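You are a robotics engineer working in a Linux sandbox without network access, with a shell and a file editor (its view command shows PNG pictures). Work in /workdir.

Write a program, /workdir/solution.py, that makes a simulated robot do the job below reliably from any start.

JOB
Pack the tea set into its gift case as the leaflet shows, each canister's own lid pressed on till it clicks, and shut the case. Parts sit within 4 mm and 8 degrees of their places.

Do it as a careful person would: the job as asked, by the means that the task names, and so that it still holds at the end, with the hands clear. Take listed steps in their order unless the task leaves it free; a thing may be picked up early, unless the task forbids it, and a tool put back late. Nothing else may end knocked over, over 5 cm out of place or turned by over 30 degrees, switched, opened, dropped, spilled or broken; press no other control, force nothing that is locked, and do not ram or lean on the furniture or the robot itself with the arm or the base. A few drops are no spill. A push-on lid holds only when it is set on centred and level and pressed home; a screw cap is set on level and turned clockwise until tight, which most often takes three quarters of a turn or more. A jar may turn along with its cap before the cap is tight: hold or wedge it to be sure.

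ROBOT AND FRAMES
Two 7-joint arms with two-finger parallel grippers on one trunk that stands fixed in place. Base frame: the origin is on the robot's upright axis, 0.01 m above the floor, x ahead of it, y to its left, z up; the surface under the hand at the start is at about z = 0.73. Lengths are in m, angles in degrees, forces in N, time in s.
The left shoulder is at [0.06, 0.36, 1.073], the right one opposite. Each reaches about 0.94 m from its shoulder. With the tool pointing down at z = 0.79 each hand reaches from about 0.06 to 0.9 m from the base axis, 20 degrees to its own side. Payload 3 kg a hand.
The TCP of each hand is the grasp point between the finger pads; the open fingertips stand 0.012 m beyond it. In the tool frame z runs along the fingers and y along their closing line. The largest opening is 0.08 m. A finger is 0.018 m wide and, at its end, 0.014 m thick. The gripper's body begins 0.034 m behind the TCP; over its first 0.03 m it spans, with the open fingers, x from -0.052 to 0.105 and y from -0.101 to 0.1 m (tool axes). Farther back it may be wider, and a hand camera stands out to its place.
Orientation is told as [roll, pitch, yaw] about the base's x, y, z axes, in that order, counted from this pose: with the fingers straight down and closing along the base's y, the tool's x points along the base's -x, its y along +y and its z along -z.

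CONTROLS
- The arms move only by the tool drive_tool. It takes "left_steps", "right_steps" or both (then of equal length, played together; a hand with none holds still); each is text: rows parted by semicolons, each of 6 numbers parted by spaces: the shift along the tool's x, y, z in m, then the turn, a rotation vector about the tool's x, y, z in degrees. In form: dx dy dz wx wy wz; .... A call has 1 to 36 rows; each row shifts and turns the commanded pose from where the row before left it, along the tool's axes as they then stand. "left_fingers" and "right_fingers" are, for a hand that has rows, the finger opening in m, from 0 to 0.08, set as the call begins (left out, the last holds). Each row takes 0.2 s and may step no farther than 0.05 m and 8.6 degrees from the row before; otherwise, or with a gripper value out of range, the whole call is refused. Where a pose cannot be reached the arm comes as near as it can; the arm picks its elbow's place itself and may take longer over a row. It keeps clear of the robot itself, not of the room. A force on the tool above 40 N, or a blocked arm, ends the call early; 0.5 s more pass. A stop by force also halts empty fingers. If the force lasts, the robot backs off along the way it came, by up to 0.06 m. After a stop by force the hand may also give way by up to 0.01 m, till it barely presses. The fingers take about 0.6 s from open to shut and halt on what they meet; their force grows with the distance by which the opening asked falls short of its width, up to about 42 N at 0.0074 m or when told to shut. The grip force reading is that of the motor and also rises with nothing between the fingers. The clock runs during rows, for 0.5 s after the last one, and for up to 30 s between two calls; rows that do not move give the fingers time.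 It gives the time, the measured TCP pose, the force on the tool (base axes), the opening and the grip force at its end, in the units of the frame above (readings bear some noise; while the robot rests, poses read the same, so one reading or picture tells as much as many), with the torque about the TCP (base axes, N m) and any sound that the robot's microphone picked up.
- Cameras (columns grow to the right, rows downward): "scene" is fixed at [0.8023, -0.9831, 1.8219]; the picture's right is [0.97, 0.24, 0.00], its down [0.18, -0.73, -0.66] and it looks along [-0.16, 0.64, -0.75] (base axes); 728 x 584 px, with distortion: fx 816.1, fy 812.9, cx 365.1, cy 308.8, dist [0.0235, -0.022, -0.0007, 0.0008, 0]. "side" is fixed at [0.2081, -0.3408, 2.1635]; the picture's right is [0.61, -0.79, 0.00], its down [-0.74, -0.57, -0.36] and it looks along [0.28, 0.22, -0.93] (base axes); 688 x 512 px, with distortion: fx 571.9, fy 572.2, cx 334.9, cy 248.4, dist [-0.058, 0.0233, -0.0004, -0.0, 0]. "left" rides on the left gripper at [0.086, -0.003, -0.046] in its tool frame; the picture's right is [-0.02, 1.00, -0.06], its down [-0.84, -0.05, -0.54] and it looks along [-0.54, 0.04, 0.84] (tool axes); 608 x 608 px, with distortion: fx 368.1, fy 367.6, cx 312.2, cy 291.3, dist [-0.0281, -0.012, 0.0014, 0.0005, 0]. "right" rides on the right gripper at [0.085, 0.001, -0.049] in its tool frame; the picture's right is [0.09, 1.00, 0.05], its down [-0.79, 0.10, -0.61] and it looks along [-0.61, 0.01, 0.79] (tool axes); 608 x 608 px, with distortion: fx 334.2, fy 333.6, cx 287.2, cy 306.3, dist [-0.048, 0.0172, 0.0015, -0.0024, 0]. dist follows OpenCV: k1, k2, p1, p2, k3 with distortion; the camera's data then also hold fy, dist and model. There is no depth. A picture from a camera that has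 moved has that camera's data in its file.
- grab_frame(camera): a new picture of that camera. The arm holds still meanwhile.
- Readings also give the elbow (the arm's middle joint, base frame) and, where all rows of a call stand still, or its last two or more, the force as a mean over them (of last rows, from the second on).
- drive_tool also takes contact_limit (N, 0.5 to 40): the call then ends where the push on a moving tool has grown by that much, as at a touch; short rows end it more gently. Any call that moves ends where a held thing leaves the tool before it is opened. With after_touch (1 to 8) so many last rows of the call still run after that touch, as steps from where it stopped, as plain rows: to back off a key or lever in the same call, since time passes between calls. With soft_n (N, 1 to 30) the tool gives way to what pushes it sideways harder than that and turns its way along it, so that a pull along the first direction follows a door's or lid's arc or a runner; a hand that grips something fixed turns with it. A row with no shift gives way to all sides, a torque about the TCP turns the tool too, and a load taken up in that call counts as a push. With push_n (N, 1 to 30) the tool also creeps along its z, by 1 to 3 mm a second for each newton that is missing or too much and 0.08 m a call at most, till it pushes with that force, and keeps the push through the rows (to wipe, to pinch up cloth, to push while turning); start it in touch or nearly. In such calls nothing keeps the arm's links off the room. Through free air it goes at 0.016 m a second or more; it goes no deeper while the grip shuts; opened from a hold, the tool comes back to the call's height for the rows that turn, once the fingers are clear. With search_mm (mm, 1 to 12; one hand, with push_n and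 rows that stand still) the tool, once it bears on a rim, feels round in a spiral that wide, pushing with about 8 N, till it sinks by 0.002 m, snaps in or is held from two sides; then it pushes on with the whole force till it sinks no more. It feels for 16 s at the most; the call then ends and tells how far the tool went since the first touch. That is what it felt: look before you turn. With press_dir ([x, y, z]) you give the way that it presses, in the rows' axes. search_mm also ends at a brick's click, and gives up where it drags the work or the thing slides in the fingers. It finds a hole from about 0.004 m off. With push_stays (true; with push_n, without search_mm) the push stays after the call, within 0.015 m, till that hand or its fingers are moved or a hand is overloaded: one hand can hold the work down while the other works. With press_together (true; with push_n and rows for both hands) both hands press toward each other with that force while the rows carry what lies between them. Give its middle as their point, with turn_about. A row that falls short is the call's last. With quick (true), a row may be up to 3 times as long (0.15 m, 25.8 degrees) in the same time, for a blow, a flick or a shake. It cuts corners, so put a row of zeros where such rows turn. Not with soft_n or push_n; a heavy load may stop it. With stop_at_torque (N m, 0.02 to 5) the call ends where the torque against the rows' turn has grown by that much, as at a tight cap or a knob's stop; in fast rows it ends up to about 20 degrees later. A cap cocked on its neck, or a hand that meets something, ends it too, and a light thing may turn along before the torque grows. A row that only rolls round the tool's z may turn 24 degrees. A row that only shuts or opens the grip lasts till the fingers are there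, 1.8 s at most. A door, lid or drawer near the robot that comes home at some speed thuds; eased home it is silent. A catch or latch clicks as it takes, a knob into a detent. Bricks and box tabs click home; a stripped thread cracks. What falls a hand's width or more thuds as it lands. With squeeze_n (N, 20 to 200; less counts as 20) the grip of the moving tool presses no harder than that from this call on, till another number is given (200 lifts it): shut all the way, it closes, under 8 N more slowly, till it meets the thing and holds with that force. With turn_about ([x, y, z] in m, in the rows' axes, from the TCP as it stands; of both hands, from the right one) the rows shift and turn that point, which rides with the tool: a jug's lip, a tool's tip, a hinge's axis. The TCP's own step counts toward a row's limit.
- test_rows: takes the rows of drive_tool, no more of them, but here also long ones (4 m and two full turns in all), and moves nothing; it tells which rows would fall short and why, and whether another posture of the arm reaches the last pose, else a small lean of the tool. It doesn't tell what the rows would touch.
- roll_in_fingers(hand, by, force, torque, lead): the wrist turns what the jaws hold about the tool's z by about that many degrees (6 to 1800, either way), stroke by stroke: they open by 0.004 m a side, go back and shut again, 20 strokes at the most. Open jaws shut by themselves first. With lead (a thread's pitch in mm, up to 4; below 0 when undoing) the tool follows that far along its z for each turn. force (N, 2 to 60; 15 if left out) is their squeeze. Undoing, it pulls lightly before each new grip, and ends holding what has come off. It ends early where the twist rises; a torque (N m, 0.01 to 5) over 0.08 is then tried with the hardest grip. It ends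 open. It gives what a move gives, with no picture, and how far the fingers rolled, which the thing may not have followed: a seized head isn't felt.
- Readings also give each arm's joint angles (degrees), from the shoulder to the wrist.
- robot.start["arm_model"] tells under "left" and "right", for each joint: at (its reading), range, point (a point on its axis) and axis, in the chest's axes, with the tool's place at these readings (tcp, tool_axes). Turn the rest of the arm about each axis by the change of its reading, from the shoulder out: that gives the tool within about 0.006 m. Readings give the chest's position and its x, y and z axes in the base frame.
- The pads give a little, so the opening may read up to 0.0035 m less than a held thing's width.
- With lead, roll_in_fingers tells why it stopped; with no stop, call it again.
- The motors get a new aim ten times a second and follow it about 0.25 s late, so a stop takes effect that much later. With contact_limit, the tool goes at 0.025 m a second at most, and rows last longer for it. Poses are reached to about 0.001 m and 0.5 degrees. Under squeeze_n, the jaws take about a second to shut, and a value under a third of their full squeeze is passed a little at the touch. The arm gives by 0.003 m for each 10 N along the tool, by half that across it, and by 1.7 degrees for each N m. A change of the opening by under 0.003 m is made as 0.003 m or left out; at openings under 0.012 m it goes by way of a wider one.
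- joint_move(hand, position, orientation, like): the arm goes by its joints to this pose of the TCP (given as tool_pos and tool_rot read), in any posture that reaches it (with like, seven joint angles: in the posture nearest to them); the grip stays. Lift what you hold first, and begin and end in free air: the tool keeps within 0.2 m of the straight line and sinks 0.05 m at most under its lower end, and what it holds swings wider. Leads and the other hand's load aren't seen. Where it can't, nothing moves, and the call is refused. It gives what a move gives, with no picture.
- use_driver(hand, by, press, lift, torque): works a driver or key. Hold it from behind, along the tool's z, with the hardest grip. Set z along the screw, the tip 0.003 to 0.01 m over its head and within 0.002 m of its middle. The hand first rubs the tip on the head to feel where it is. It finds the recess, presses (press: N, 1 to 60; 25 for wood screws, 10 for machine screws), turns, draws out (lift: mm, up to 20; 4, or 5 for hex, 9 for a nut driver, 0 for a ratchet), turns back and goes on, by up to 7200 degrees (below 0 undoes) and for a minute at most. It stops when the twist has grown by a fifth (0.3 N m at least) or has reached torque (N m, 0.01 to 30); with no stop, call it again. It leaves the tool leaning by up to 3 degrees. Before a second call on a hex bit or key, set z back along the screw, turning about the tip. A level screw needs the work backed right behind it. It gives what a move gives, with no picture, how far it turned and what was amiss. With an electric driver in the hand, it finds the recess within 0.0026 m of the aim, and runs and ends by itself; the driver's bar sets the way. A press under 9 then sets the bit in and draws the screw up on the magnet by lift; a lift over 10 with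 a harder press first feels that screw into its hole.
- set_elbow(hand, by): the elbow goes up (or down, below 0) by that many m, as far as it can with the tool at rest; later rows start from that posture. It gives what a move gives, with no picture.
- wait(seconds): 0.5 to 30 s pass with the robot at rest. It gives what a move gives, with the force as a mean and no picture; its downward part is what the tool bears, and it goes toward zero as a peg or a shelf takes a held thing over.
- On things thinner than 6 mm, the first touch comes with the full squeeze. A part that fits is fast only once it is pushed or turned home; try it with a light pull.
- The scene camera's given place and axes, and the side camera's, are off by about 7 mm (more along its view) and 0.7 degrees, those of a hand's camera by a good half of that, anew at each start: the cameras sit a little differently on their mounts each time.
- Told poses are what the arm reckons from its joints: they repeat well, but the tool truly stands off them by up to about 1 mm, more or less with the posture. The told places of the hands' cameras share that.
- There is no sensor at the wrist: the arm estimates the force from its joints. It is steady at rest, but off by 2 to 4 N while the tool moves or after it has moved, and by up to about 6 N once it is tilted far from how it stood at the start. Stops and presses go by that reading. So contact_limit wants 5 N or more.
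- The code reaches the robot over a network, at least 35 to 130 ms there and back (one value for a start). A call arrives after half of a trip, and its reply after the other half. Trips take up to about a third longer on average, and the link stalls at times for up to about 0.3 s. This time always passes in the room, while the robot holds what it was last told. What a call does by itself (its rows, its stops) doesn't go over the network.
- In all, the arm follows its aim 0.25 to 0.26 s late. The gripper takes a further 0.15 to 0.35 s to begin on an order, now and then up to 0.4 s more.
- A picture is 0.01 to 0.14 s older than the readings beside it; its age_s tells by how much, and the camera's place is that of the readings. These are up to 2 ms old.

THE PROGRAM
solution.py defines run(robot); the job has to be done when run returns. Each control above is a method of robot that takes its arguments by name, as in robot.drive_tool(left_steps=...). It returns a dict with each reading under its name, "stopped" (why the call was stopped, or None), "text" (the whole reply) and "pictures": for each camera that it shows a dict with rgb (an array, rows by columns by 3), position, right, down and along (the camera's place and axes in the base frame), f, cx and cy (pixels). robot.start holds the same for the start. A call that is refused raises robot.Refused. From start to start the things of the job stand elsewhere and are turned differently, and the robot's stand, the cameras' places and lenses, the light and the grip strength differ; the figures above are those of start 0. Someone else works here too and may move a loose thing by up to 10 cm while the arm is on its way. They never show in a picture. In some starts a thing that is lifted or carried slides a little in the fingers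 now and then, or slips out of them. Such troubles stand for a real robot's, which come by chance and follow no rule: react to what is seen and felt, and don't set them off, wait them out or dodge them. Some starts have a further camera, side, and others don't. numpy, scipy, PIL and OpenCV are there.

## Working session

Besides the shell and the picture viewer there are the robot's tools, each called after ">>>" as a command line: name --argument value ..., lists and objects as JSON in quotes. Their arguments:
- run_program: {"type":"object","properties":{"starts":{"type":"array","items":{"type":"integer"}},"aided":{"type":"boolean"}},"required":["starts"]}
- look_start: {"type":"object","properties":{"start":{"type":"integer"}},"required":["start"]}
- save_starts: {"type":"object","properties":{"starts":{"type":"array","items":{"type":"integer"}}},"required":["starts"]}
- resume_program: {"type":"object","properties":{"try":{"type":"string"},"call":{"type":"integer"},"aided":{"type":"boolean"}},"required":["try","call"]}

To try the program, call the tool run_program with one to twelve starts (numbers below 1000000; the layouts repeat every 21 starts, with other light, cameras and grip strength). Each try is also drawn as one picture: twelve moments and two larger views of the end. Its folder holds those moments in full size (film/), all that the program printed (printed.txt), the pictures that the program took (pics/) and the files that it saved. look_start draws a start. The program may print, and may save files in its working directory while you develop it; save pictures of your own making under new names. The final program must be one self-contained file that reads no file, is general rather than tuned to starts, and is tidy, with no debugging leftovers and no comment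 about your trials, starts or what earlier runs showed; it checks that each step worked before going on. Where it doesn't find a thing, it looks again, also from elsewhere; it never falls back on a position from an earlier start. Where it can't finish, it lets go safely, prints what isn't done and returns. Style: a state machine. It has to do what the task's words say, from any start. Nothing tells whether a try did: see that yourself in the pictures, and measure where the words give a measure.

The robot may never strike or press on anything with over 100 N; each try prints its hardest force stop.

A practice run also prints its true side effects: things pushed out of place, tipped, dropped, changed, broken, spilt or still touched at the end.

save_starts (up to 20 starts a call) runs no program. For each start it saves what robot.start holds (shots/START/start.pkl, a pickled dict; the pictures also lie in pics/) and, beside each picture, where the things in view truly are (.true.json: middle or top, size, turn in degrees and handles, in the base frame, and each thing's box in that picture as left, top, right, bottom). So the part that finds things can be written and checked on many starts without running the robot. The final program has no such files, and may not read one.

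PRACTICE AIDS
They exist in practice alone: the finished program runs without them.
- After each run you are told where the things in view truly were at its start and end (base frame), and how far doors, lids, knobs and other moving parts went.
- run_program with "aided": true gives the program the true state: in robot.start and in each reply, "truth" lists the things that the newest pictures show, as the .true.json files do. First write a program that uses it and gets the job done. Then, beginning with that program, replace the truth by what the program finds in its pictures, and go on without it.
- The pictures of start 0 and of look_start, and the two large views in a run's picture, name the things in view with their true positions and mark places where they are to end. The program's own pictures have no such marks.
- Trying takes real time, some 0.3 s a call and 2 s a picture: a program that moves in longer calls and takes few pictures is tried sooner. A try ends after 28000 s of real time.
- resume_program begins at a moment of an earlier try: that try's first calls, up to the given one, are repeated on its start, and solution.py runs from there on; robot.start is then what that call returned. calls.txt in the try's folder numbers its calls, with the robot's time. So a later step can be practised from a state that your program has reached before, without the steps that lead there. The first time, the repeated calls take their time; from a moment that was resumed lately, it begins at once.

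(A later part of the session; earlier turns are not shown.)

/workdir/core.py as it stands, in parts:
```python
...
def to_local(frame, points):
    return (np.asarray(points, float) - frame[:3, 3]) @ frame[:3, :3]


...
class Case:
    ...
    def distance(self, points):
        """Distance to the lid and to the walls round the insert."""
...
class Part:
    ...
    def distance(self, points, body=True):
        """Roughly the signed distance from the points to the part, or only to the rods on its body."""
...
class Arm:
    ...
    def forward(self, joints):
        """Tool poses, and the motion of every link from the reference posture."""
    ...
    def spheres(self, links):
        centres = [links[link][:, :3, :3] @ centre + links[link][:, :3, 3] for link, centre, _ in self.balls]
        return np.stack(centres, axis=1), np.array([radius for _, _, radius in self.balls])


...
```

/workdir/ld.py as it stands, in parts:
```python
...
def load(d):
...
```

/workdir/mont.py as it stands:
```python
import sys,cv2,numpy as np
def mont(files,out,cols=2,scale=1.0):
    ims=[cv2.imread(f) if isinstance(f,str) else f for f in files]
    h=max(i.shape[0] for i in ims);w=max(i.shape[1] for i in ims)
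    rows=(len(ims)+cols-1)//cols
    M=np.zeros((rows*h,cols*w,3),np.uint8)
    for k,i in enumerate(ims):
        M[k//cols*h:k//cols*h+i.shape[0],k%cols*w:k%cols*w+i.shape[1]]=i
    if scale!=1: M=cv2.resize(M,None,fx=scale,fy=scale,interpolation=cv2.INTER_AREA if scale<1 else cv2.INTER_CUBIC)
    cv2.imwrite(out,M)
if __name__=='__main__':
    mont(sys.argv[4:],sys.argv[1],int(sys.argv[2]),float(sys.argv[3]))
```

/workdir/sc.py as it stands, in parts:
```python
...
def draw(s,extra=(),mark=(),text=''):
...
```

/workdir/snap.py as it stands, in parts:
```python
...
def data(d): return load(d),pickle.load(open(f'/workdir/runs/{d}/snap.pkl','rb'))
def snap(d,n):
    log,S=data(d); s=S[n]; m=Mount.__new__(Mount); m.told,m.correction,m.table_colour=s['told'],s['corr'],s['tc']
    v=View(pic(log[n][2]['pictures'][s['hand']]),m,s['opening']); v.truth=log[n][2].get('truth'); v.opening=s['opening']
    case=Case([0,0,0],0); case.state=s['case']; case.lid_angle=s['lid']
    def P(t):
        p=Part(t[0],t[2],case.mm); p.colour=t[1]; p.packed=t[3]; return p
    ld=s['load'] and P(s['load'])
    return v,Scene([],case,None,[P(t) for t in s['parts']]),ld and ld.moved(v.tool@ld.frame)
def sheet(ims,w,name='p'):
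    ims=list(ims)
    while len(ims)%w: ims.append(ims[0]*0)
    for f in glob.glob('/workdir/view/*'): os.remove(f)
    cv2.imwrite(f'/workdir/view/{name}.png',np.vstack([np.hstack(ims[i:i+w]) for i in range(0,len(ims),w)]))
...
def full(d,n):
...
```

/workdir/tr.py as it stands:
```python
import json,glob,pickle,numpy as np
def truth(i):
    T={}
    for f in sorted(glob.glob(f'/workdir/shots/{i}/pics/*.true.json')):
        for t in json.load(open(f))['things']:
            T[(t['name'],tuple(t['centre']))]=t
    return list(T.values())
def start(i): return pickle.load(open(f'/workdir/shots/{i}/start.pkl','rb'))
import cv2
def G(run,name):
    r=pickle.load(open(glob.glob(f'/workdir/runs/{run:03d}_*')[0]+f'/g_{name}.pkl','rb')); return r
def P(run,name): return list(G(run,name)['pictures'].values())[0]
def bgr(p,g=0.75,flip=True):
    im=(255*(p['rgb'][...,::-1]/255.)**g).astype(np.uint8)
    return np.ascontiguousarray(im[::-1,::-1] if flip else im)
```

```bash
cd /workdir && cat src/80_worker.py src/85_handler.py src/90_packer.py; cat dev/log.py dev/rec.py
```

```text
# ---------------------------------------------------------------- looking round

# Poses of the left hand for a view over the whole table: x, y, z, yaw, pitch.  The right hand mirrors them.
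SURVEY = [(0.40, 0.30, 1.16, 0, 20), (0.50, 0.36, 1.16, 85, 0), (0.68, 0.32, 1.15, 15, 0),
          (0.80, 0.29, 1.14, -120, 12), (0.66, 0.05, 1.15, -20, 0), (0.42, 0.05, 1.16, 0, 20)]
TEA_SET = ["teapot", "beaker", "clay lid", "strainer"] + ["cup"] * 6 + ["canister"] * 3 + ["lid"] * 3


class Surveyor:
    """Moves the hands about and keeps the scene up to date."""

    def __init__(self, robot):
        self.link = Link(robot)
        self.hands = [Hand(self.link, name) for name in ("left", "right")]
        self.scene = None

    def travel(self, hand, target, joints):
        """Bring the hand to a pose in free air, with the other one resting."""
        for other in self.hands:
            if other is not hand and target is not hand.rest_pose:
                self.rest(other)
        route = find_route(self.scene, hand, hand.joints, joints) if self.scene else [joints]
        if route is None:
            legs = [find_route(self.scene, hand, *ends)
                    for ends in ((hand.joints, hand.rest_joints), (hand.rest_joints, joints))]
            if None in legs:
                raise Trouble(f"no free way for the {hand.name} arm")
            route = legs[0] + legs[1]
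        for tool, posture in zip([*hand.arm.forward(np.array(route))[0][:-1], target], route):
            stopped = hand.swing(tool, posture)
            if stopped:
                raise Trouble(f"the {hand.name} arm was stopped: {stopped}")

    def rest(self, hand):
        distance, angle = gap(hand.tool, hand.rest_pose)
        if distance > 0.01 or angle > 5:
            self.travel(hand, hand.rest_pose, hand.rest_joints)

    def look_at(self, hand, target, distances, yaw, pitch=0):
        """A list with one view of the target, or an empty one if the hand can't get a sight of it."""
        stand = viewpoint(self.scene, hand, target, distances, yaw, pitch)
        if stand is None:
            return []
        self.travel(hand, *stand)
        return [hand.look()]

    def nearest_hand(self, point):
        return min(self.hands, key=lambda hand: length(hand.arm.shoulder - point))

    def overview(self, swivel=0):
        views = []
        for hand in self.hands:
            poses = np.array([tool_pose((x, hand.side * y, z), hand.side * (yaw + swivel), pitch)
                              for x, y, z, yaw, pitch in SURVEY])
            postures, reached = hand.arm.natural(poses)
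            for tool, joints in zip(poses[reached], postures[reached]):
                if not self.scene or self.scene.clearance(hand, joints[None], 0.08)[0] > 0.01:
                    self.travel(hand, tool, joints)
                    views.append(hand.look())
        return views

    def first_look(self):
        """Find the case, calibrate both cameras on it and map the table; returns the views taken."""
        for hand in self.hands:
            hand.follow([shifted(hand.tool, UP * max(0.0, 1.15 - hand.tool[2, 3]))], step=0.04, fingers=0.08)
        for hand in sorted(self.hands, key=lambda hand: -hand.side * hand.tool[1, 3]):
            self.rest(hand)
        views = []
        for swivel in (0, -30, 30):
            views += self.overview(swivel)
            case = find_case(views, TABLE_GUESS - CASE_BOX[0, 2] * MM)
            if case and calibrate(case, views) > 0.4:
                break
        else:
            raise Trouble("the open case is nowhere to be seen")
        case.lid_angle = measure_lid(case, views, np.arange(85, 135, 0.5))
        learn_table_colour(case, views)
        self.scene = Scene(self.hands, case, Room(views, case, []))
        return self.study_case(views, 0.3)

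    def second_look(self):
        """Look over the table anew and find the case again; returns the views taken."""
        scene, views = self.scene, []
        for swivel in (0, -30, 30):
            views += self.overview(swivel)
            for found in (scene.case, find_case(views, scene.case.state[2], scene.case.state[4:])):
                trial = found and scene.with_case_at(found.frame)
                frame = trial and refit_case(trial.case, views, trial.parts_hide)
                if frame is not None:
                    scene.move_case(frame)
                    return views
        raise Trouble("the case is nowhere to be seen")

    def study_case(self, views, distance):
        """Add views of the case from all sides, and fit the case and the cameras' mounts to them all."""
        case = copy.copy(self.scene.case)
        for hand in sorted(self.hands, key=lambda hand: -gap(hand.tool, hand.rest_pose)[0]):
            for yaw, farther, pitch in ((0, 0, 0), (90, -0.04, 15), (180, 0, 0), (270, 0.1, 30)):
                distances = distance + farther + np.array([0, 0.06, 0.12])
                views = views + self.look_at(hand, case.at((0, -20, 0)), distances, case.yaw + yaw, pitch)
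        if calibrate(case, views, self.scene.parts_hide) < 0.5:
            raise Trouble("the wells of the case don't show as they should")
        case.lid_angle = measure_lid(case, views, case.lid_angle + np.arange(-3, 3, 0.2))
        self.scene.move_case(case.frame)
        self.scene.case = case
        for part in self.scene.parts:
            part.mm = case.mm
        return views

    def find_parts(self, views):
        """Find the parts that are not packed yet, looking again from elsewhere while some are missing."""
        scene, case = self.scene, self.scene.case
        packed, visited = [part for part in scene.parts if part.packed], []
        wanted = list(TEA_SET)
        for part in packed:
            wanted.remove(part.kind)
        for _ in range(6):
            scene.parts = packed + find_standing(wanted, views, case)
            scene.room = Room(views, case, scene.parts)
            spots = [spot for spot in scene.room.doubts if all(length(spot - other) > 0.06 for other in visited)]
            if len(scene.parts) == len(TEA_SET) or not spots:
                break
            for spot in spots[:2]:
                visited.append(spot)
                hand = self.nearest_hand(spot)
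                for aside in (-70, 70):
                    views += self.look_at(hand, spot, (0.25, 0.35, 0.45), heading(spot - hand.arm.shoulder) + aside)
# ---------------------------------------------------------------- handling

GRIP_FORCE = 30
TOUCH = 7


class Handler(Surveyor):
    """The single actions on the parts and on the case; each raises Trouble if it did not work."""

    def sight(self, part, view, others=None, reach=0.006):
        """Fit a resting part to a close view."""
        hidden = (others or self.scene.without(part)).hides
        if not part.packed:
            part.frame = shifted(part.frame, UP * (self.scene.case.table - part.foot[2]))
        slide_to_outline(part, [view], hidden, np.eye(3), reach, 0.001)
        freedom = [0.002, 0.002, 0.0004, 0, 0, 3 * (part.kind == "teapot")]
        if fit_outline(part, [view], hidden, freedom) < 0.4:
            raise Trouble(f"the {part} is not where it was")

    def sight_case(self, view, held=()):
        frame = refit_case(self.scene.case, [view], self.scene.but(parts=[*self.scene.parts, *held]).parts_hide)
        if frame is None:
            raise Trouble("the case is not where it was")
        self.scene.move_case(frame)

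    def feel_load(self, hand):
        if abs(hand.opening + 0.0015 - width(hand.load)) > 0.006:
            raise Trouble(f"the {hand.load} is not in the fingers as it should be")

    def sight_load(self, hand):
        """See how the part sits in the fingers; returns the view and the part as it stands in the room."""
        self.feel_load(hand)
        view = hand.look()
        part = hand.load.moved(view.tool @ hand.load.frame)
        freedom = [0.002, 0.0003, 0.001, 0.3, 1.5, 2 * (part.kind == "teapot")]
        if fit_outline(part, [view], nothing_hides, freedom, view.tool[:3, :3], (8, 4, 2)) < 0.2:
            raise Trouble(f"the {part} can't be made out in the fingers")
        return view, hand.load.moved(view.tool @ hand.load.frame)

    def approach(self, hand, poses, opening):
        stopped = hand.follow(poses, step=0.005, fingers=opening, contact_limit=TOUCH + 2)
        if gap(hand.tool, poses[-1])[0] > 0.003:
            hand.follow(poses[:1])
            raise Trouble(f"the {hand.name} hand did not get to its grip: {stopped or 'out of reach'}")

    def pick(self, part, stance):
        hand = stance.hand
        self.travel(hand, stance.poses[-1], stance.joints)
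        before = part.frame
        self.sight(part, hand.look())
        poses = shifted(stance.poses, part.foot - before[:3, 3])
        tips = stance.poses[1][2, 3] - 0.015
        share = np.clip((part.at(UP * part.shape.height)[2] + 0.006 - tips) / (poses[2] - poses[1])[2, 3], 0, 1)
        self.approach(hand, [poses[2], poses[1] + share * (poses[2] - poses[1])], stance.opening)
        nearer = part.moved(part.frame)
        self.sight(nearer, hand.look(), self.scene.without(part))
        if length(nearer.foot - part.foot) > 0.003:
            raise Trouble(f"the {part} has moved")
        self.approach(hand, [hand.aim, *poses[1::-1]], stance.opening)
        hand.follow([], fingers=0, rest=1, squeeze_n=GRIP_FORCE)
        hand.load = part.moved(np.linalg.inv(hand.tool) @ part.frame)
        hand.load.frame[1, 3] = 0
        self.feel_load(hand)
        self.scene.parts.remove(part)
        self.sight_load(hand)
        hand.follow(poses[1:], step=0.015)
        self.sight_load(hand)

    def let_go(self, hand, stance):
        """Open the fingers and draw back; returns the part as it was left."""
        part, hand.load = hand.load.moved(hand.tool @ hand.load.frame), None
        self.scene.parts.append(part)
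        hand.follow([], fingers=stance.opening, rest=2)
        hand.follow(shifted(stance.poses[1:], (hand.aim - stance.poses[0])[:3, 3] * (1, 1, 0)), step=0.02)
        return part

    def set_down(self, stance):
        hand = stance.hand
        planned = stance.poses[0] @ hand.load.frame
        self.travel(hand, stance.poses[-1], stance.joints)
        self.sight_load(hand)
        target = planned @ np.linalg.inv(hand.load.frame)
        hand.follow([shifted(target, 0.015 * UP)], step=0.015)
        hand.follow([shifted(target, -0.0015 * UP)], step=0.0025, contact_limit=TOUCH)
        part = self.let_go(hand, stance)
        part.frame = planned
        self.sight(part, hand.look())

    def line_up(self, hand, seat, under):
        """Look at the held part and at its seat; returns the tool pose in which it is seated."""
        view, part = self.sight_load(hand)
        self.sight_case(view, [part])
        goal = seat.ideal(self.scene.case).frame
        if under:
            hidden = self.scene.but(parts=[*self.scene.without(under).parts, part]).hides
            fit_outline(under, [view], hidden, [0.001, 0.001, 0.0003, 0, 0, 0])
            goal[:2, 3] = under.foot[:2]
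        if part.kind != "teapot":
            goal[:3, :3] = turn("z", heading(part.frame[:, 0]))
        return goal @ np.linalg.inv(hand.load.frame)

    def insert(self, stance, seat, under):
        hand = stance.hand
        self.travel(hand, stance.poses[-1], stance.joints)
        target = self.line_up(hand, seat, under)
        hand.follow([shifted(target, 0.07 * UP), shifted(target, 0.032 * UP)], step=0.015)
        target = self.line_up(hand, seat, under)
        hand.follow([shifted(target, 0.027 * UP), shifted(target, -0.003 * UP)], step=0.0025, contact_limit=TOUCH)
        note("depth", (hand.tool - target)[:3, 3] * 1e3, hand.force)
        down = (-UP @ hand.tool[:3, :3]).tolist()
        if (hand.tool - target)[2, 3] > 0.006:
            hand.follow([], rest=3, push_n=10, search_mm=4, press_dir=down)
            note("searched", (hand.tool - target)[:3, 3] * 1e3, hand.force, self.link.readings["text"].split("]]")[-1])
        if seat.kind == "lid":
            hand.follow([], rest=10, push_n=28, press_dir=down)
            note("pressed", (hand.tool - target)[:3, 3] * 1e3, hand.force)
        part = self.let_go(hand, stance)
        part.packed, seat.part = True, part
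        view = hand.look()
        self.sight_case(view)
        fit_outline(part, [view], self.scene.without(part).hides, [0.002, 0.002, 0.002, 2, 2, 2 * (part.kind == "teapot")])
        note("sits", to_local(seat.ideal(self.scene.case).frame, part.foot) * 1e3, part.tilt)

    def drag_case(self, stance):
        hand = stance.hand
        self.travel(hand, stance.poses[-1], stance.joints)
        before = self.scene.case.frame
        self.sight_case(hand.look())
        poses = self.scene.case.frame @ np.linalg.inv(before) @ np.array(stance.poses[::-1])
        self.approach(hand, poses[:2], 0.04)
        hand.follow([], fingers=0, rest=1, squeeze_n=200)
        held = np.linalg.inv(hand.tool) @ self.scene.case.frame
        stopped = hand.follow(poses[2:-1], step=0.01) if hand.opening > 0.012 else "nothing between the fingers"
        self.scene.move_case(hand.tool @ held)
        hand.follow([], fingers=0.04, rest=2)
        hand.follow([shifted(hand.aim, 0.06 * UP)], step=0.015)
        if stopped:
            raise Trouble(f"the case did not slide: {stopped}")
# ---------------------------------------------------------------- the job

class Packer(Handler):
    """The state machine: each state does one step and returns the next state."""

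    def __init__(self, robot):
        super().__init__(robot)
        self.seats = [Seat(kind, well, height) for kind, wells, height in LEAFLET for well in wells]
        self.track, self.in_the_way, self.wanted = (), [], []
        self.case_known = False

    def run(self):
        state, troubles = self.survey, 0
        while state:
            try:
                state = state()
            except Trouble as trouble:
                troubles += 1
                state = self.recover if troubles < 5 else None

    def survey(self):
        views = self.first_look()
        case = self.scene.case
        for kind, typical in FLOOR_TINTS.items():
            seats = [seat for seat in self.seats if seat.kind == kind]
            tints = [tint(lambda eye: case.at(seat.spot + 8 * circle(12)),
                          [view for view in views if unit(view.eye - case.at(seat.spot))[2] > 0.85], case.behind_lid)
                     for seat in seats]
            for seat, colour in zip(seats, name_colours(tints, list(typical) * (len(seats) // len(typical)), typical)):
                for other in self.seats:
                    if other.well == seat.well:
                        other.colour = colour
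        self.take_stock(views)
        return self.plan_room

    def recover(self):
        for hand in self.hands:
            if hand.load and hand.opening > 0.005:
                return self.set_aside
            hand.load = None
            if hand.tool[2, 3] < self.scene.case.table + 0.1:
                hand.follow([shifted(hand.aim, 0.06 * UP)])
        self.take_stock(self.second_look())
        if len(self.scene.parts) < len(TEA_SET):
            return None
        return self.plan_room

    def take_stock(self, views):
        scene = self.scene
        self.find_parts(views)
        self.track, self.in_the_way, self.wanted = (), [], []
        for kind, typical in PART_TINTS.items():
            parts = [part for part in scene.parts if part.kind == kind and not part.packed]
            tints = [tint(part.colour_spots, views, scene.without(part).hides) for part in parts]
            names = [seat.colour for seat in self.seats if seat.kind == kind and not seat.part]
            for part, colour in zip(parts, name_colours(tints, names, typical)):
                part.colour = colour

    def seat_for(self, part):
        return next(seat for seat in self.seats if not seat.part and (seat.kind, seat.colour) == (part.kind, part.colour))

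    def plan_room(self):
        self.track, self.in_the_way = plan_case_move(self.scene, self.seats) or ((), [])
        return self.choose

    def choose(self):
        if self.in_the_way:
            return self.clear_away
        if len(self.track):
            return self.move_case
        if not self.case_known:
            self.study_case([], 0.2)
            self.case_known = True
        return self.shut if all(seat.part for seat in self.seats) else self.fetch

    def make_room(self, parts):
        """Note what has to be cleared away to get at one of these parts."""
        for part in parts:
            others = [other for other in blockers(self.scene, part) if other not in self.in_the_way]
            if others:
                self.in_the_way += others
                self.wanted.append(part)
                return self.choose
        raise Trouble(f"no hand can get at the {parts[0]}")

    def clear_away(self):
        options = [(stance, part) for part in self.in_the_way for stance in [plan_pick(self.scene, part)] if stance]
        if not options:
            return self.make_room(self.in_the_way)
        stance, part = min(options, key=lambda option: option[0].cost)
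        self.pick(part, stance)
        self.in_the_way.remove(part)
        return self.set_aside

    def move_case(self):
        self.case_known = False
        self.drag_case(plan_drag(self.scene, self.seats, self.track))
        self.track = ()
        return self.choose

    def fetch(self):
        seat = next(seat for seat in self.seats if not seat.part)
        parts = [part for part in self.scene.parts if not part.packed and self.seat_for(part) is seat]
        options, self.wanted = [], []
        for part in parts:
            direct, any_way = plan_transfer(self.scene, part, seat.ideal(self.scene.case)), plan_pick(self.scene, part)
            if direct:
                options.append((direct.cost, part, direct, self.pack))
            if any_way:
                options.append((any_way.cost + 4, part, any_way, self.set_aside))
        if not options:
            return self.make_room(parts)
        _, part, stance, following = min(options, key=lambda option: option[0])
        self.pick(part, stance)
        return following

    def set_aside(self):
        hand = next(hand for hand in self.hands if hand.load)
        later = self.scene.with_case_at(self.track[-1]) if len(self.track) else self.scene
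        seated, options = self.seat_for(hand.load).ideal(later.case), []
        for spot in itertools.islice(spare_spots(self.scene, hand, self.track, self.wanted), 15):
            placed = hand.load.moved(pose(spot))
            stance = plan_put(self.scene, hand, placed)
            onward = stance and plan_transfer(later.without(*self.in_the_way), placed, seated)
            if stance:
                stance.cost += 0.1 * len(options) + (onward.cost if onward else 10)
                options.append(stance)
                if cheapest(options).cost < 3.5 + 0.3 * len(options):
                    break
        self.set_down(cheapest(options))
        return self.choose

    def pack(self):
        hand = next(hand for hand in self.hands if hand.load)
        seat = self.seat_for(hand.load)
        stance = plan_put(self.scene, hand, seat.ideal(self.scene.case), seat.kind != "teapot")
        if stance is None:
            return self.set_aside
        self.insert(stance, seat, next((other.part for other in self.seats if other.well == seat.well), None))
        return self.fetch

    def shut(self):
        stance = plan_shutting(self.scene)
        hand, poses = stance.hand, stance.poses[::-1]
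        self.travel(hand, poses[0], stance.joints)
        hand.follow([], fingers=0.07, rest=1)
        self.approach(hand, poses[:2], 0.07)
        hand.follow([], fingers=0, rest=1, squeeze_n=20)
        hand.follow(poses[2:-2], step=0.012)
        hand.follow(poses[-2:-1], step=0.004)
        hand.follow([], fingers=0.07, rest=2)
        hand.follow(poses[-1:])
        self.rest(hand)


def run(robot):
    Packer(robot).run()
import sys as _sys, time as _t
np.set_printoptions(precision=1,suppress=True,linewidth=200)
_F=open('out.txt','w'); _W=[None]
def note(*a):
    w=_W[0]; n=getattr(w.link.robot,'n',0) if w else 0
    print(n,*[round(float(x),2) if isinstance(x,(float,np.floating)) else x for x in a],file=_F,flush=True)
def _wrap(cls,name,before=None,after=None):
    f=getattr(cls,name) if cls else globals()[name]
    def g(*a,**k):
        c=before(*a,**k) if before else None
        r=f(*a,**k)
        if after: after(r,c,_sys._getframe(1).f_code.co_name,*a,**k)
        return r
    g.__name__=name
    setattr(cls,name,g) if cls else globals().__setitem__(name,g)
_wrap(Surveyor,'__init__',after=lambda r,c,fr,s,*a:_W.__setitem__(0,s))
for _n,_f in list(vars(Packer).items()):
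    if callable(_f) and _f.__code__.co_argcount==1 and _n!='run':
        _wrap(Packer,_n,before=lambda s,_n=_n:note('==',_n,'t=%.0f cpu=%.0f'%(s.link.readings['time'],_t.process_time())))
def _st(st): return '%s lean %.0f cost %.1f'%(st.hand.name,np.degrees(np.arcsin(st.poses[0][2,0])),st.cost)
_wrap(Handler,'pick',before=lambda s,p,st:note('PICK',p,p.foot*1e3,_st(st)))
_wrap(Handler,'insert',before=lambda s,st,*a:note('INSERT',_st(st)))
_wrap(Handler,'set_down',before=lambda s,st,*a:note('SETDOWN',st.poses[0][:3,3]*1e3,_st(st)))
def _fo(r,c,fr,p,views,hid,free,axes=np.eye(3),*a,**k):
    if fr not in('standing_candidates','turn_teapot','<listcomp>','<genexpr>') and not fr.startswith('_'): note(' fit',fr,p,r,(p.at(UP*p.shape.height*.7)-to_world(c,UP*p.shape.height*.7*p.mm))@axes*1e3,np.degrees(rotvec(p.frame[:3,:3]@c[:3,:3].T))@axes)
_wrap(None,'fit_outline',before=lambda p,*a,**k:p.frame,after=_fo)
_wrap(None,'refit_case',after=lambda r,c,fr,case,*a:note(' case',None if r is None else (r-case.frame)[:3,3]*1e3,None if r is None else gap(r,case.frame)[1]))
_wrap(None,'calibrate',before=lambda case,*a:case.state.copy(),after=lambda r,c,fr,case,views,*a:note(' calib',len(views),r,case.state*1e3,(case.state-c)*1e3,[h.mount.correction*1e3 for h in _W[0].hands]))
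def _call(r,c,fr,s,control,**k):
    R=s.readings
    if (r and 'as much as was asked' not in r) or R.get('heard'): note(' !',control,'stopped:',r,'heard:',R.get('heard'))
    for h in _W[0].hands if _W[0] else []:
        if h.load and R.get('truth'):
            p=h.load.moved(h.tool@h.load.frame); m=p.at(UP*p.shape.height/2)
            T=[t for t in R['truth'] if {'canister':'tea canister','lid':'canister lid'}.get(p.kind,p.kind) in t['name'] and (p.colour or '') in t['name']]
            if T:
                t=min(T,key=lambda t:length(t['centre']-m)); d=(t['centre']-m)@h.tool[:3,:3]*1e3
                if length(d)>2.3 or abs(t['tilt']-p.tilt)>2.5: note(' ~SLID',control,p,d,'tilt',t['tilt'],'vs',p.tilt)
    if 'squeeze_n' in k: note(' grip',[R[h+'_opening']*1e3 for h in('left','right') if h+'_steps' in k][0])
_wrap(Link,'call',after=_call)
_wrap(Surveyor,'find_parts',after=lambda r,c,fr,s,views:note('STOCK',len(s.scene.parts),'views',len(views),[(t['name'],t['centre'],t['tilt']) for t in s.link.readings.get('truth',[]) if t['tilt']>5 or t['centre'][2]<.7]))
_ti=Trouble.__init__
Trouble.__init__=lambda s,*a:(note('TROUBLE',*a),_ti(s,*a))[1]
SNAP={}
def _snap(r,c,fr,h):
    w=_W[0]; s=w.scene; P=lambda p:p and (p.kind,p.colour,p.frame.copy(),p.packed)
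    if s: SNAP[w.link.robot.n]=dict(fr=fr,hand=h.name,told=h.mount.told,corr=h.mount.correction.copy(),tc=h.mount.table_colour,case=s.case.state.copy(),lid=s.case.lid_angle,parts=[P(p) for p in s.parts],load=P(h.load),opening=h.opening,room={k:vars(s.room)[k] for k in('table','frame','half','heights')})
_wrap(Hand,'look',after=_snap)
import pickle as _pk, time as _time, traceback as _tb
class Rec:
    "records every call for offline replay"
    def __init__(s,robot):
        s._r=robot; s.start=robot.start; s.Refused=robot.Refused; s.log=[('start',{},s._slim(robot.start))]; s.n=0
    def _slim(s,r):
        r=dict(r); r['pictures']={k:dict(p,rgb=cv2.imencode('.png',np.asarray(p['rgb']),[cv2.IMWRITE_PNG_COMPRESSION,1])[1] if False else None) for k,p in r.get('pictures',{}).items()}; return r
    def __getattr__(s,name):
        def f(**kw):
            s.n+=1
            try: r=getattr(s._r,name)(**kw)
            except s.Refused as e:
                s.log.append((name,kw,str(e))); raise
            s.log.append((name,kw,s._slim(r))); return r
        return f
    def save(s): _pk.dump(s.log,open('log.pkl','wb')); _pk.dump(globals().get('SNAP'),open('snap.pkl','wb'))
_run=run
def run(robot):
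    r=Rec(robot)
    try: _run(r)
    except Exception: note('CRASH',_tb.format_exc()[-600:])
    finally: r.save()
```

```bash
cd /workdir
cat rep.py calls.py pic.py snap.py ed.py; ls runs | tail -20; ls runs/017*5* | head
```

```text
import sys,glob,re,numpy as np
for d in sorted(glob.glob(f'/workdir/runs/{sys.argv[1]}*'),key=lambda d:(d.split('_')[0],int(re.findall(r'start(\d+)',d)[0]))):
    L=open(d+'/out.txt').read().split('\n'); out=[]; pick=''; ls=-9; snaps=0
    for l in L:
        w=l.split()
        if len(w)<2: continue
        v=lambda:np.array(re.findall(r'\[(.*?)\]',l)[0].split(),float); l=re.sub(' +',' ',l)
        if w[1]=='PICK': pick=' <'+re.sub(r'\[.*\] ','',l.split('PICK ')[1])+'>'; continue
        if w[1] in('==','fit','case','calib','grip','INSERT','SETDOWN','pressed'): continue
        if w[1]=='depth' and abs(v()[2])<(2.6 if re.search('(red|black|blue) lid',pick) else 1.5): continue
        if w[1]=='sits' and np.abs(v()).max()<2.5 and float(w[-1])<3.5: continue
        if 'None heard: snap' in l: snaps+=1; continue
        if w[1]=='~SLID':
            n=int(w[0]); same=n-ls<5 and np.abs(v()-lv).max()<2; ls=n; lv=v()
            if same: continue
        out.append(l[:260].replace('; the commanded pose is now the measured one','').replace(' heard: None','')+(pick if w[1] in('depth','sits','TROUBLE') else ''))
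    print('---',d.split('/')[-1],'snaps',snaps,[l for l in L if '==' in l][-1]); print('\n'.join(out))
import sys
from ld import *
log=load(sys.argv[1]); key=sys.argv[4] if len(sys.argv)>4 else '@'
for n in range(int(sys.argv[2]),min(len(log),int(sys.argv[3])+1)):
    name,kw,r=log[n]
    if not isinstance(r,dict): print(n,name,r); continue
    h=kw.get('hand') or kw.get('camera') or ('left' if 'left_steps' in kw else 'right')
    T=[(t['centre'],t['yaw'],t['tilt']) for t in r.get('truth',[]) if key in t['name']]
    o={k:v for k,v in kw.items() if k in('contact_limit','push_n','search_mm','squeeze_n',h+'_fingers','soft_n')}
    print(n,name[:5],h[0],*[r[h+k] for k in('_tool_pos','_tool_rot','_ft_force','_opening') if h+k in r],'t',r.get('time'),*[f'{k[:7]}={v:.3g}' for k,v in o.items()],'STOP' if r.get('stopped') else '',r.get('heard') or '',*T)
import sys
from ld import *
log=load(sys.argv[1]); ims=[]
for n in map(int,sys.argv[2:]):
    name,kw,r=log[n]; im=show(pic(r['pictures'][kw['camera']])['rgb']); cv2.putText(im,str(n),(3,16),0,.6,(255,255,255),1); ims.append(im)
w=min(len(ims),2 if len(ims)<5 else 3)
while len(ims)%w: ims.append(ims[0]*0)
im=np.vstack([np.hstack(ims[i:i+w]) for i in range(0,len(ims),w)])
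if w==3: im=cv2.resize(im,None,fx=.75,fy=.75,interpolation=cv2.INTER_AREA)
for f in glob.glob('view/*'): os.remove(f)
cv2.imwrite('view/p.png',im)
from ld import *
import functools
@functools.lru_cache(4)
def data(d): return load(d),pickle.load(open(f'/workdir/runs/{d}/snap.pkl','rb'))
def snap(d,n):
    log,S=data(d); s=S[n]; m=Mount.__new__(Mount); m.told,m.correction,m.table_colour=s['told'],s['corr'],s['tc']
    v=View(pic(log[n][2]['pictures'][s['hand']]),m,s['opening']); v.truth=log[n][2].get('truth'); v.opening=s['opening']
    case=Case([0,0,0],0); case.state=s['case']; case.lid_angle=s['lid']
    def P(t):
        p=Part(t[0],t[2],case.mm); p.colour=t[1]; p.packed=t[3]; return p
    ld=s['load'] and P(s['load'])
    return v,Scene([],case,None,[P(t) for t in s['parts']]),ld and ld.moved(v.tool@ld.frame)
def sheet(ims,w,name='p'):
    ims=list(ims)
    while len(ims)%w: ims.append(ims[0]*0)
    for f in glob.glob('/workdir/view/*'): os.remove(f)
    cv2.imwrite(f'/workdir/view/{name}.png',np.vstack([np.hstack(ims[i:i+w]) for i in range(0,len(ims),w)]))
def room_from(r):
    room=Room.__new__(Room); vars(room).update(r)
    filled=room.heights[...,None]>Room.LEVELS+0.001
    room.field=(ndimage.distance_transform_edt(~filled,(Room.STEP,Room.STEP,Room.LEVELS[1]))-Room.STEP/2).astype(np.float32)
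    return room
def full(d,n):
    "scene with hands, as at the look of call n"
    import sc
    log,S=data(d); v,s,p=snap(d,n)
    link=Link(sc.FakeRobot(log[0][2])); s.hands=[Hand(link,h) for h in('left','right')]
    link.readings=[r for _,_,r in log[:n] if isinstance(r,dict) and 'time' in r][-1]
    s.room=room_from(S[n]['room']) if 'room' in S[n] else sc.scene_of(int(d.split('start')[1])).room
    for h in s.hands:
        h.aim=h.tool
        if h.name==S[n]['hand']:
            s.hand=h; h.load=p and p.moved(S[n]['load'][2])
    s.seats=[Seat(k,w,z) for k,ws,z in LEAFLET for w in ws]
    for st in s.seats: st.part=next((q for q in s.parts if q.packed and q.kind==st.kind and length(q.foot-st.ideal(s.case).foot)<.01),None)
    s.view=v
    return s
def near(s,x,y): return min(s.parts,key=lambda p:length(p.foot[:2]-(x,y)))
def st(a): return a and '%s yaw %.0f lean %.0f cost %.1f'%(a.hand.name,heading(a.poses[0][:,1])-90,np.degrees(np.arcsin(a.poses[0][2,0])),a.cost)
def sviews(s):
    V,M,log=views(s.dir)
    for h in s.hands: vars(M[h.name]).update(vars(h.mount))
    V=list(V.values())
    for v in V: v.adjust(v.mount.correction)
    return V
def sub(f,a,b):
    f='/workdir/'+f; s=open(f).read(); assert s.count(a)==1,(f,a,s.count(a)); open(f,'w').write(s.replace(a,b))
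012_start16
012_start17
012_start18
012_start19
013_start1
014_start1
015_start1
015_start2
016_start1
016_start2
016_start3
016_start4
017_start10
017_start11
017_start12
017_start5
017_start6
017_start7
017_start8
017_start9
calls.txt
film
film.png
log.pkl
out.txt
pics
printed.txt
snap.pkl
solution.py
```

```bash
cd /workdir && cat ld.py sc.py; python3 - <<'EOF'
from ld import *
for s in range(5,13):
    log=load(f'017_start{s}')
    for n,(name,kw,r) in enumerate(log):
        if isinstance(r,dict) and r.get('stopped') and 'left the tool' in r['stopped']:
            h=kw.get('hand') or ('left' if 'left_steps' in kw else 'right')
            prev=[x[2] for x in log[:n] if isinstance(x[2],dict) and 'time' in x[2]]
            g=[x[2] for x in log[:n] if 'squeeze_n' in x[1]][-1]
            print(s,n,name,h,'dt since grip %.1f'%(r['time']-g['time']),'call dur %.1f'%(r['time']-prev[-1]['time']),'z rise %.0f'%((r[h+'_tool_pos'][2]-g[h+'_tool_pos'][2])*1e3),'open',r[h+'_opening'],g[h+'_opening'],'F',r[h+'_grasp_force'],g[h+'_grasp_force'],r.get('heard'))
print(r.keys())
EOF
```

```text
import glob,pickle,cv2,numpy as np,os
from core import *
from mont import mont
import tr
np.set_printoptions(precision=4,suppress=True,linewidth=170)
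def load(d):
    d='/workdir/runs/'+d; log=pickle.load(open(d+'/log.pkl','rb'))
    fs=sorted([f for f in glob.glob(d+'/pics/*.png') if not os.path.basename(f).startswith('000_')],key=lambda f:int(os.path.basename(f).split('_')[0]))
    k=0
    for name,kw,r in log[1:]:
        if name=='grab_frame':
            if k<len(fs): r['pictures'][kw['camera']]['file']=fs[k]
            k+=1
    return log
def pic(p): return dict(p,rgb=cv2.imread(p['file'])[...,::-1])
def views(d,only=None):
    log=load(d); out={}; M={}; last=log[0][2]
    for n,(name,kw,r) in enumerate(log):
        if name=='grab_frame':
            c=kw['camera']
            if c not in('left','right'): continue
            p=r['pictures'][c]
            if c not in M:
                a=last[c+'_tool_rot']; M[c]=Mount(p,tool_pose(last[c+'_tool_pos'],*a[::-1])); M[c].name=c
            elif only is None or n in only: out[n]=View(pic(p),M[c],last[c+'_opening'])
        elif isinstance(r,dict) and 'time' in r: last=r
    return out,M,log
def show(a,g=0.7): return np.ascontiguousarray((255*(np.clip(a[...,::-1],0,255)/255.)**g).astype(np.uint8))
def plane(v,o,ex,ey,xr,yr,res=0.25,grid=10,g=0.6):
    import geo0
    class W: warp=staticmethod(lambda X: cv2.remap(v.rgb.astype(np.uint8),v.project(X).astype(np.float32),None,cv2.INTER_CUBIC))
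    return geo0.plane(W,o,ex,ey,xr,yr,res,grid,g)
def setup8(s):
    d=f'008_start{s}'; V,M,log=views(d)
    cl={int(l.split()[1]):(' '.join(l.split()[2:-1]),int(l.split()[-1])) for l in open(f'runs/{d}/out.txt') if l.startswith('closeup')}
    cal=[v for n,v in V.items() if n not in cl]
    f=f'runs/{d}/cal.pkl'
    if not os.path.exists(f):
        import time; t=time.time()
        case=find_case(cal[:12],TABLE_GUESS+0.026); case.lid_angle=102
        a=calibrate(case,cal); case.lid_angle,sc=measure_lid(case,cal,np.arange(85,120,.25))
        print(s,len(cal),a,case.state,case.yaw,case.table,case.lid_angle,sc,[m.correction*1e3 for m in M.values()],time.time()-t,log[0][2]['truth'][0])
        pickle.dump((case.state,case.lid_angle,{k:m.correction for k,m in M.items()}),open(f,'wb'))
    st,la,C=pickle.load(open(f,'rb')); case=Case([0,0,0],0); case.state=st; case.lid_angle=la
    for k in M: M[k].correction=C[k]
    for v in V.values(): v.adjust(v.mount.correction)
    return case,V,cal,cl,log[0][2]['truth']
def overlay(p,v,hid,size=290,g=0.55,text=None):
    pts,_,w,_=p.edges(v,hid); al=v.project(p.at(p.shape.outline(p.local(v.eye))[0]))
    c=(al.min(0)+al.max(0))/2; k=size/(np.ptp(al,axis=0).max()*1.25)
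    A=np.array([[-k,0,size/2+k*c[0]],[0,-k,size/2+k*c[1]]])
    im=cv2.warpAffine(show(v.rgb,g),A,(size,size),flags=cv2.INTER_CUBIC)
    for u,ww in zip(v.project(pts)@A[:,:2].T+A[:,2],w): cv2.circle(im,tuple(np.round(u*8).astype(int).tolist()),5,(0,255,255) if ww>.65 else (255,0,255),-1,cv2.LINE_AA,3)
    if text: cv2.putText(im,text,(3,14),0,.45,(255,255,255),1)
    return im
KIND={'teapot':'teapot','clay lid':'clay lid','beaker':'beaker','strainer':'strainer','cup':'cup','tea canister':'canister','canister lid':'lid'}
def true_parts(T,case):
    return [Part([v for k,v in KIND.items() if k in t['name']][0],pose([*t['centre'][:2],case.table],turn('z',t['yaw'])),case.mm) for t in T if 'case' not in t['name']]
def hider(case,parts,me):
    def f(eye,pts):
        h=case.hides(eye,pts)
        for p in parts:
            if p is not me: h|=p.hides(eye,pts)
        return h
    return f
from ld import *
import time
class FakeRobot:
    def __init__(s,st): s.start=st
    def grab_frame(s,camera): return s.start
def scene_of(i):
    d=[d for d in sorted(glob.glob(f'/workdir/runs/01[0-2]_start{i}'))][-1]
    S=pickle.load(open(d+'/scene.pkl','rb')); st=pickle.load(open(d+'/log.pkl','rb'))[0][2]
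    link=Link(FakeRobot(st)); H=[Hand(link,n) for n in('left','right')]
    for h in H: vars(h.mount).update(S['mounts'][h.name])
    case=Case([0,0,0],0); vars(case).update(S['case']); room=Room.__new__(Room); vars(room).update(S['room'])
    P=[]
    for k,f,sc,t in S['parts']:
        p=Part(k,f,case.mm); p.score=sc; p.tint=t; P.append(p)
    s=Scene(H,case,room,P); s.truth=st['truth']; s.floors=S['floors']; s.dir=os.path.basename(d)
    return s
def draw(s,extra=(),mark=(),text=''):
    im=cv2.applyColorMap((s.room.heights/0.4*255).astype(np.uint8),cv2.COLORMAP_TURBO)
    px=lambda X:((X[...,:2]-Room.LOW)/Room.STEP)[...,::-1].round().astype(np.int32)
    cv2.polylines(im,[px(to_world(s.room.frame,np.array([(1,1,0),(1,-1,0),(-1,-1,0),(-1,1,0)])*[*s.room.half,0]))],True,(255,255,255))
    for c,col in [(s.case,(255,255,255))]+[(c,(0,255,0)) for c in extra]:
        cv2.polylines(im,[px(c.at([(150,115,0),(150,y,0),(-150,y,0),(-150,115,0)])) for y in(-115,170)],True,col)
    for p in s.parts: cv2.circle(im,px(p.foot).tolist(),5,dict(mark).get(p,(255,255,255)),-1 if p in dict(mark) else 1)
    im=np.ascontiguousarray(im[::-1,::-1][20:,30:370]); cv2.putText(im,text,(3,14),0,.5,(255,255,255),1)
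    return im
5 230 drive_tool right dt since grip 1.6 call dur 1.6 z rise 65 open 0.018 0.0549 F 0.0 32.0 None
5 493 drive_tool left dt since grip 1.4 call dur 1.4 z rise 54 open 0.0093 0.0484 F 0.1 32.4 None
6 362 drive_tool right dt since grip 1.6 call dur 1.6 z rise 69 open 0.0367 0.0437 F 0.1 26.7 None
6 507 joint_move right dt since grip 6.1 call dur 1.3 z rise 272 open 0.0289 0.0429 F 0.0 26.6 thud
8 323 drive_tool left dt since grip 1.9 call dur 1.9 z rise 79 open 0.0372 0.0472 F 0.1 26.5 None
9 439 joint_move right dt since grip 5.5 call dur 1.7 z rise 307 open 0.0324 0.0425 F 0.0 28.4 thud
10 134 drive_tool left dt since grip 2.2 call dur 2.2 z rise 81 open 0.0603 0.0658 F 0.1 29.4 None
10 440 joint_move right dt since grip 4.1 call dur 2.2 z rise 130 open 0.0295 0.0425 F 0.0 26.3 thud
11 375 joint_move left dt since grip 3.5 call dur 1.6 z rise 92 open 0.0223 0.0444 F 0.2 31.1 None
12 562 joint_move left dt since grip 3.2 call dur 1.3 z rise 85 open 0.0 0.0407 F 18.8 29.0 None
dict_keys(['stopped', 'text', 'taken', 'truth', 'pictures'])
```

```bash
cd /workdir && python3 calls.py 017_start6 54 59 beaker; python3 - <<'EOF'
from snap import *
log,S=data('017_start6')
for n in (55,56,57,58):
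    name,kw,r=log[n]
    if 'right_joint angles' in r: print(n,r['right_joint angles'],np.round(kw.get('like',0),1),r['right_elbow'],r['stopped'])
n=max(k for k in S if k<58); s=full('017_start6',n); h=s.hand
q=np.radians(log[58][2]['right_joint angles'])[None]
c,r=h.arm.spheres(h.arm.forward(q)[1])
print(s.case.state,s.case.lid_angle); print(np.c_[c[0],r,s.case.distance(c)[0]-r,s.room.distance(c)[0]-r].round(3))
EOF
python3 calls.py 017_start12 598 609 'red canister lid'; grep -A14 '^59[0-9] PICK' runs/017_start12/out.txt | cut -c1-150
```

```text
54 joint r [0.3715, -0.4593, 0.9464] [-43.8, 20.2, -1.0] [-2.1, -2.5, -2.4] 0.0799 t 111.7   ([0.377, -0.198, 0.776], 139.0, 0)
55 joint_move it found no way there; nothing moved
56 drive r [0.3665, -0.2067, 0.8743] [0.1, -12.2, 39.9] [0.7, -0.1, -0.5] 0.0799 t 114.6   ([0.377, -0.198, 0.776], 139.0, 0)
57 grab_ r t None   ([0.377, -0.198, 0.776], 139.0, 0)
58 drive r [0.3745, -0.1986, 0.831] [-0.1, -12.6, 40.2] [-0.3, -0.4, -0.9] 0.067 t 118.0 contact=9 right_f=0.0671 STOP  ([0.377, -0.198, 0.776], 139.0, 0)
59 drive r [0.3678, -0.2049, 0.8755] [-0.1, -12.6, 40.1] [0.8, 0.3, -0.5] 0.067 t 119.0   ([0.377, -0.198, 0.776], 139.0, 0)
56 [7.8, -11.8, 28.5, 171.0, 42.5, 9.6, -44.9] 0 [0.061, -0.32, 1.3969] None
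58 [10.9, 3.9, 28.7, 165.0, 61.4, -2.1, -62.4] 0 [0.145, -0.3031, 1.3831] stopped in row 12 (right hand): the arm was blocked (forearm on something outside); the commanded pose is now the measured one
[0.5372 0.0087 0.777  2.7069 1.0028] 101.4
[[ 0.066 -0.359  1.167  0.065  0.305  0.682]
 [ 0.072 -0.358  1.246  0.065  0.34   0.693]
 [ 0.077 -0.357  1.325  0.065  0.386  0.711]
 [ 0.18  -0.346  1.381  0.06   0.386  0.66 ]
 [ 0.145 -0.303  1.383  0.06   0.38   0.697]
 [ 0.11  -0.261  1.385  0.06   0.381  0.734]
 [ 0.216 -0.242  1.337  0.06   0.295  0.622]
 [ 0.223 -0.235  1.288  0.06   0.246  0.602]
 [ 0.231 -0.223  1.24   0.06   0.197  0.585]
 [ 0.251 -0.18   1.209  0.048  0.161  0.583]
 [ 0.267 -0.147  1.175  0.036  0.13   0.586]
 [ 0.276 -0.132  1.143  0.034  0.098  0.583]
 [ 0.282 -0.122  1.11   0.036  0.061  0.577]
 [ 0.285 -0.121  1.074  0.044  0.037  0.566]
 [ 0.288 -0.121  1.039  0.052 -0.004  0.555]
 [ 0.273 -0.157  1.031  0.052  0.01   0.557]
 [ 0.255 -0.205  1.022  0.05   0.047  0.563]
 [ 0.264 -0.18   1.027  0.05   0.03   0.56 ]
 [ 0.352 -0.218  0.963  0.047  0.028  0.469]
 [ 0.347 -0.222  0.992  0.047  0.029  0.473]
 [ 0.342 -0.226  1.021  0.047  0.038  0.476]
 [ 0.336 -0.23   1.05   0.047  0.044  0.48 ]
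 [ 0.331 -0.234  1.08   0.047  0.063  0.484]]
598 drive l [0.5524, 0.2972, 0.8311] [-0.2, 0.1, -10.0] [3.0, 1.0, -1.2] 0.0407 t 1019.5   ([0.517, -0.285, 0.799], 39.0, 0)
599 grab_ l t None   ([0.517, -0.285, 0.799], 39.0, 0)
600 joint l [0.6174, 0.0492, 0.8586] [0.0, 0.0, -48.2] [2.2, -1.1, -1.6] 0.0407 t 1022.1   ([0.517, -0.285, 0.799], 39.0, 0)
601 joint l [0.5231, -0.2167, 0.8914] [-0.2, 0.3, -86.7] [4.5, 1.4, -2.2] 0.0407 t 1023.7   ([0.517, -0.285, 0.799], 39.0, 0)
602 grab_ l t None   ([0.517, -0.285, 0.799], 39.0, 0)
603 drive l [0.5227, -0.218, 0.838] [-0.2, 0.3, -86.6] [2.9, 2.7, -3.9] 0.0407 t 1026.1   ([0.517, -0.285, 0.799], 39.0, 0)
604 grab_ l t None   ([0.517, -0.285, 0.799], 39.0, 0)
605 drive l [0.5227, -0.2178, 0.808] [-0.2, 0.3, -86.6] [2.4, 0.9, 0.2] 0.0407 t 1029.9 contact=7 STOP  ([0.517, -0.285, 0.799], 39.0, 0)
606 drive l [0.5239, -0.2198, 0.8028] [0.0, -0.1, -86.6] [-2.3, 10.3, 28.0] 0.0407 t 1032.5 push_n=28  snap ([0.517, -0.286, 0.799], 39.0, 0)
607 drive l [0.5243, -0.2195, 0.8032] [-0.2, 0.0, -86.6] [4.2, 0.9, -0.8] 0.0485 t 1034.5 left_fi=0.0482  pop ([0.517, -0.286, 0.799], 39.0, 0)
608 drive l [0.523, -0.2187, 0.8748] [-0.4, 0.2, -86.6] [5.0, -0.7, -1.0] 0.0485 t 1036.1   ([0.517, -0.286, 0.799], 39.0, 0)
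609 grab_ l t None   ([0.517, -0.286, 0.799], 39.0, 0)
```

```bash
cd /workdir && python3 calls.py 017_start12 604 609 'black' | cut -c1-200; python3 - <<'EOF'
from snap import *
log,S=data('017_start6'); print(np.round(log[55][1]['like'],1), log[54][2]['right_joint angles'], log[0][2]['arm_model']['right']['range'])
log,S=data('017_start12'); print(log[606][2]['text'][-500:]); print(log[607][2]['text'][-200:])
for s in ['016_start1','016_start3']+[f'017_start{k}' for k in range(5,13)]:
    log=load(s)
    for n,(name,kw,r) in enumerate(log):
        if not isinstance(r,dict): print(s,n,'REFUSED',np.round(kw['like']))
        elif kw.get('push_n')==28:
            h='left' if 'left_steps' in kw else 'right'
            print(s,n,'d',(np.array(r[h+'_tool_pos'])-log[n-1][2][h+'_tool_pos'])*1e3,'F',r[h+'_ft_force'],'rot',r[h+'_tool_rot'][:2],r.get('heard'),log[n-1][2].get('heard'),log[n+1][2].get('heard'),log[n+2][2].get('heard'))
EOF
```

```text
604 grab_ l t None   ([0.523, -0.218, 0.773], 170.0, 0) ([0.523, -0.218, 0.83], -156.0, 0)
605 drive l [0.5227, -0.2178, 0.808] [-0.2, 0.3, -86.6] [2.4, 0.9, 0.2] 0.0407 t 1029.9 contact=7 STOP  ([0.523, -0.218, 0.773], 170.0, 0) ([0.523, -0.218, 0.8], -156.0, 0)
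606 drive l [0.5239, -0.2198, 0.8028] [0.0, -0.1, -86.6] [-2.3, 10.3, 28.0] 0.0407 t 1032.5 push_n=28  snap ([0.524, -0.218, 0.773], 168.0, 1) ([0.524, -0.219, 0.799], -157.0, 1)
607 drive l [0.5243, -0.2195, 0.8032] [-0.2, 0.0, -86.6] [4.2, 0.9, -0.8] 0.0485 t 1034.5 left_fi=0.0482  pop ([0.524, -0.217, 0.773], 169.0, 0) ([0.524, -0.218, 0.8], -151.0, 0)
608 drive l [0.523, -0.2187, 0.8748] [-0.4, 0.2, -86.6] [5.0, -0.7, -1.0] 0.0485 t 1036.1   ([0.524, -0.217, 0.773], 169.0, 0) ([0.524, -0.218, 0.8], -151.0, 0)
609 grab_ l t None   ([0.524, -0.217, 0.773], 169.0, 0) ([0.524, -0.218, 0.8], -151.0, 0)
[-100.9   21.   109.5  168.7  -59.9   15.6   25.8] [-48.4, -22.6, 52.8, 159.1, -31.2, 57.8, 14.2] [[-164.0, 164.0], [-99.0, 99.0], [-164.0, 164.0], [6.0, 174.0], [-164.0, 164.0], [-33.0, 179.0], [-209.0, 119.0]]
.3293, -0.3595, 1.2007]
right_tool_rot: [-0.2, -0.1, -0.1]
right_ft_force: [1.1, -0.3, 0.4]
right_mean force: [1.17, -0.19, 0.52]
right_torque: [0.09, 0.06, 0.0]
right_opening: 0.0481
right_grasp_force: 0.1
right_joint angles: [0.1, -53.0, 0.0, 143.7, -0.1, 89.3, 0.1]
right_elbow: [-0.143, -0.36, 1.3289]
left joints allow a turn about the tool's z of: [190.0, -170.0]
chest position: [-0.0006, 0.0003, 1.073]
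chest axes: [[1.0, 0.0, 0.0006], [0.0, 1.0, -0.0004], [-0.0006, 0.0004, 1.0]]
heard: snap
: [-0.143, -0.36, 1.3289]
left joints allow a turn about the tool's z of: [190.0, -170.0]
chest position: [-0.0, 0.0, 1.0731]
chest axes: [[1.0, 0.0, 0.0], [0.0, 1.0, 0.0], [0.0, 0.0, 1.0]]
heard: pop
016_start1 260 REFUSED [15. 51. 27. 84. 41. 63. 59.]
016_start1 398 d [ 0.7 -1.  -4.2] F [-9.8, 1.1, 27.2] rot [0.1, 0.0] snap None None None
016_start1 416 d [ 1.1 -0.3 -4.9] F [-6.5, 0.2, 27.5] rot [-0.2, 23.5] snap None None None
016_start1 433 d [ 0.7  0.9 -5.2] F [-5.2, -4.9, 28.5] rot [-0.2, -12.7] snap None None NoneTraceback (most recent call last):
  File "<stdin>", line 10, in <module>
IndexError: list index out of range
```

```bash
cd /workdir
grep -E '==|TROUBLE|STOCK' runs/017_start12/out.txt | awk '{print}' | cut -c1-90 | tail -32; python3 - <<'EOF'
from snap import *
import sc,time
s=full('017_start12',609)
p=[p for p in s.parts if not p.packed][0]; print(p,p.foot,s.case.state,s.case.yaw,s.case.lid_angle,to_local(s.case.frame,p.foot))
sheet([sc.draw(s,mark=[(p,(255,0,255))])],1)
EOF
```

```text
432 == pack t=744 cpu=93
440 == fetch t=755 cpu=94
452 == pack t=774 cpu=94
460 == fetch t=785 cpu=94
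469 == pack t=798 cpu=95
478 == fetch t=811 cpu=96
492 == pack t=831 cpu=96
500 == fetch t=842 cpu=97
511 == pack t=858 cpu=97
521 == fetch t=872 cpu=98
536 == pack t=896 cpu=99
548 == fetch t=916 cpu=99
561 == pack t=934 cpu=100
562 TROUBLE the left arm was stopped: stopped (left hand): the held thing left the tool; t
562 == recover t=936 cpu=100
588 STOCK 16 views 12 [('small clay lid', [0.695, -0.297, 0.8], 12)]
588 == plan_room t=974 cpu=102
588 == choose t=974 cpu=603
588 == fetch t=974 cpu=603
599 == pack t=1020 cpu=603
609 == fetch t=1036 cpu=604
609 TROUBLE no hand can get at the blue lid
609 == recover t=1036 cpu=604
635 STOCK 16 views 12 [('small clay lid', [0.695, -0.297, 0.8], 12)]
635 == plan_room t=1076 cpu=606
635 == choose t=1076 cpu=607
635 == fetch t=1076 cpu=607
645 == set_aside t=1092 cpu=607
653 == choose t=1102 cpu=608
653 == fetch t=1102 cpu=608
662 == pack t=1114 cpu=609
671 == fetch t=1128 cpu=609
blue lid [ 0.8807 -0.3493  0.7348] [ 0.6273 -0.2285  0.7621  3.0311  0.9596] 173.6705081197869 102.50000000000001 [-0.2652  0.0921 -0.0273]
```

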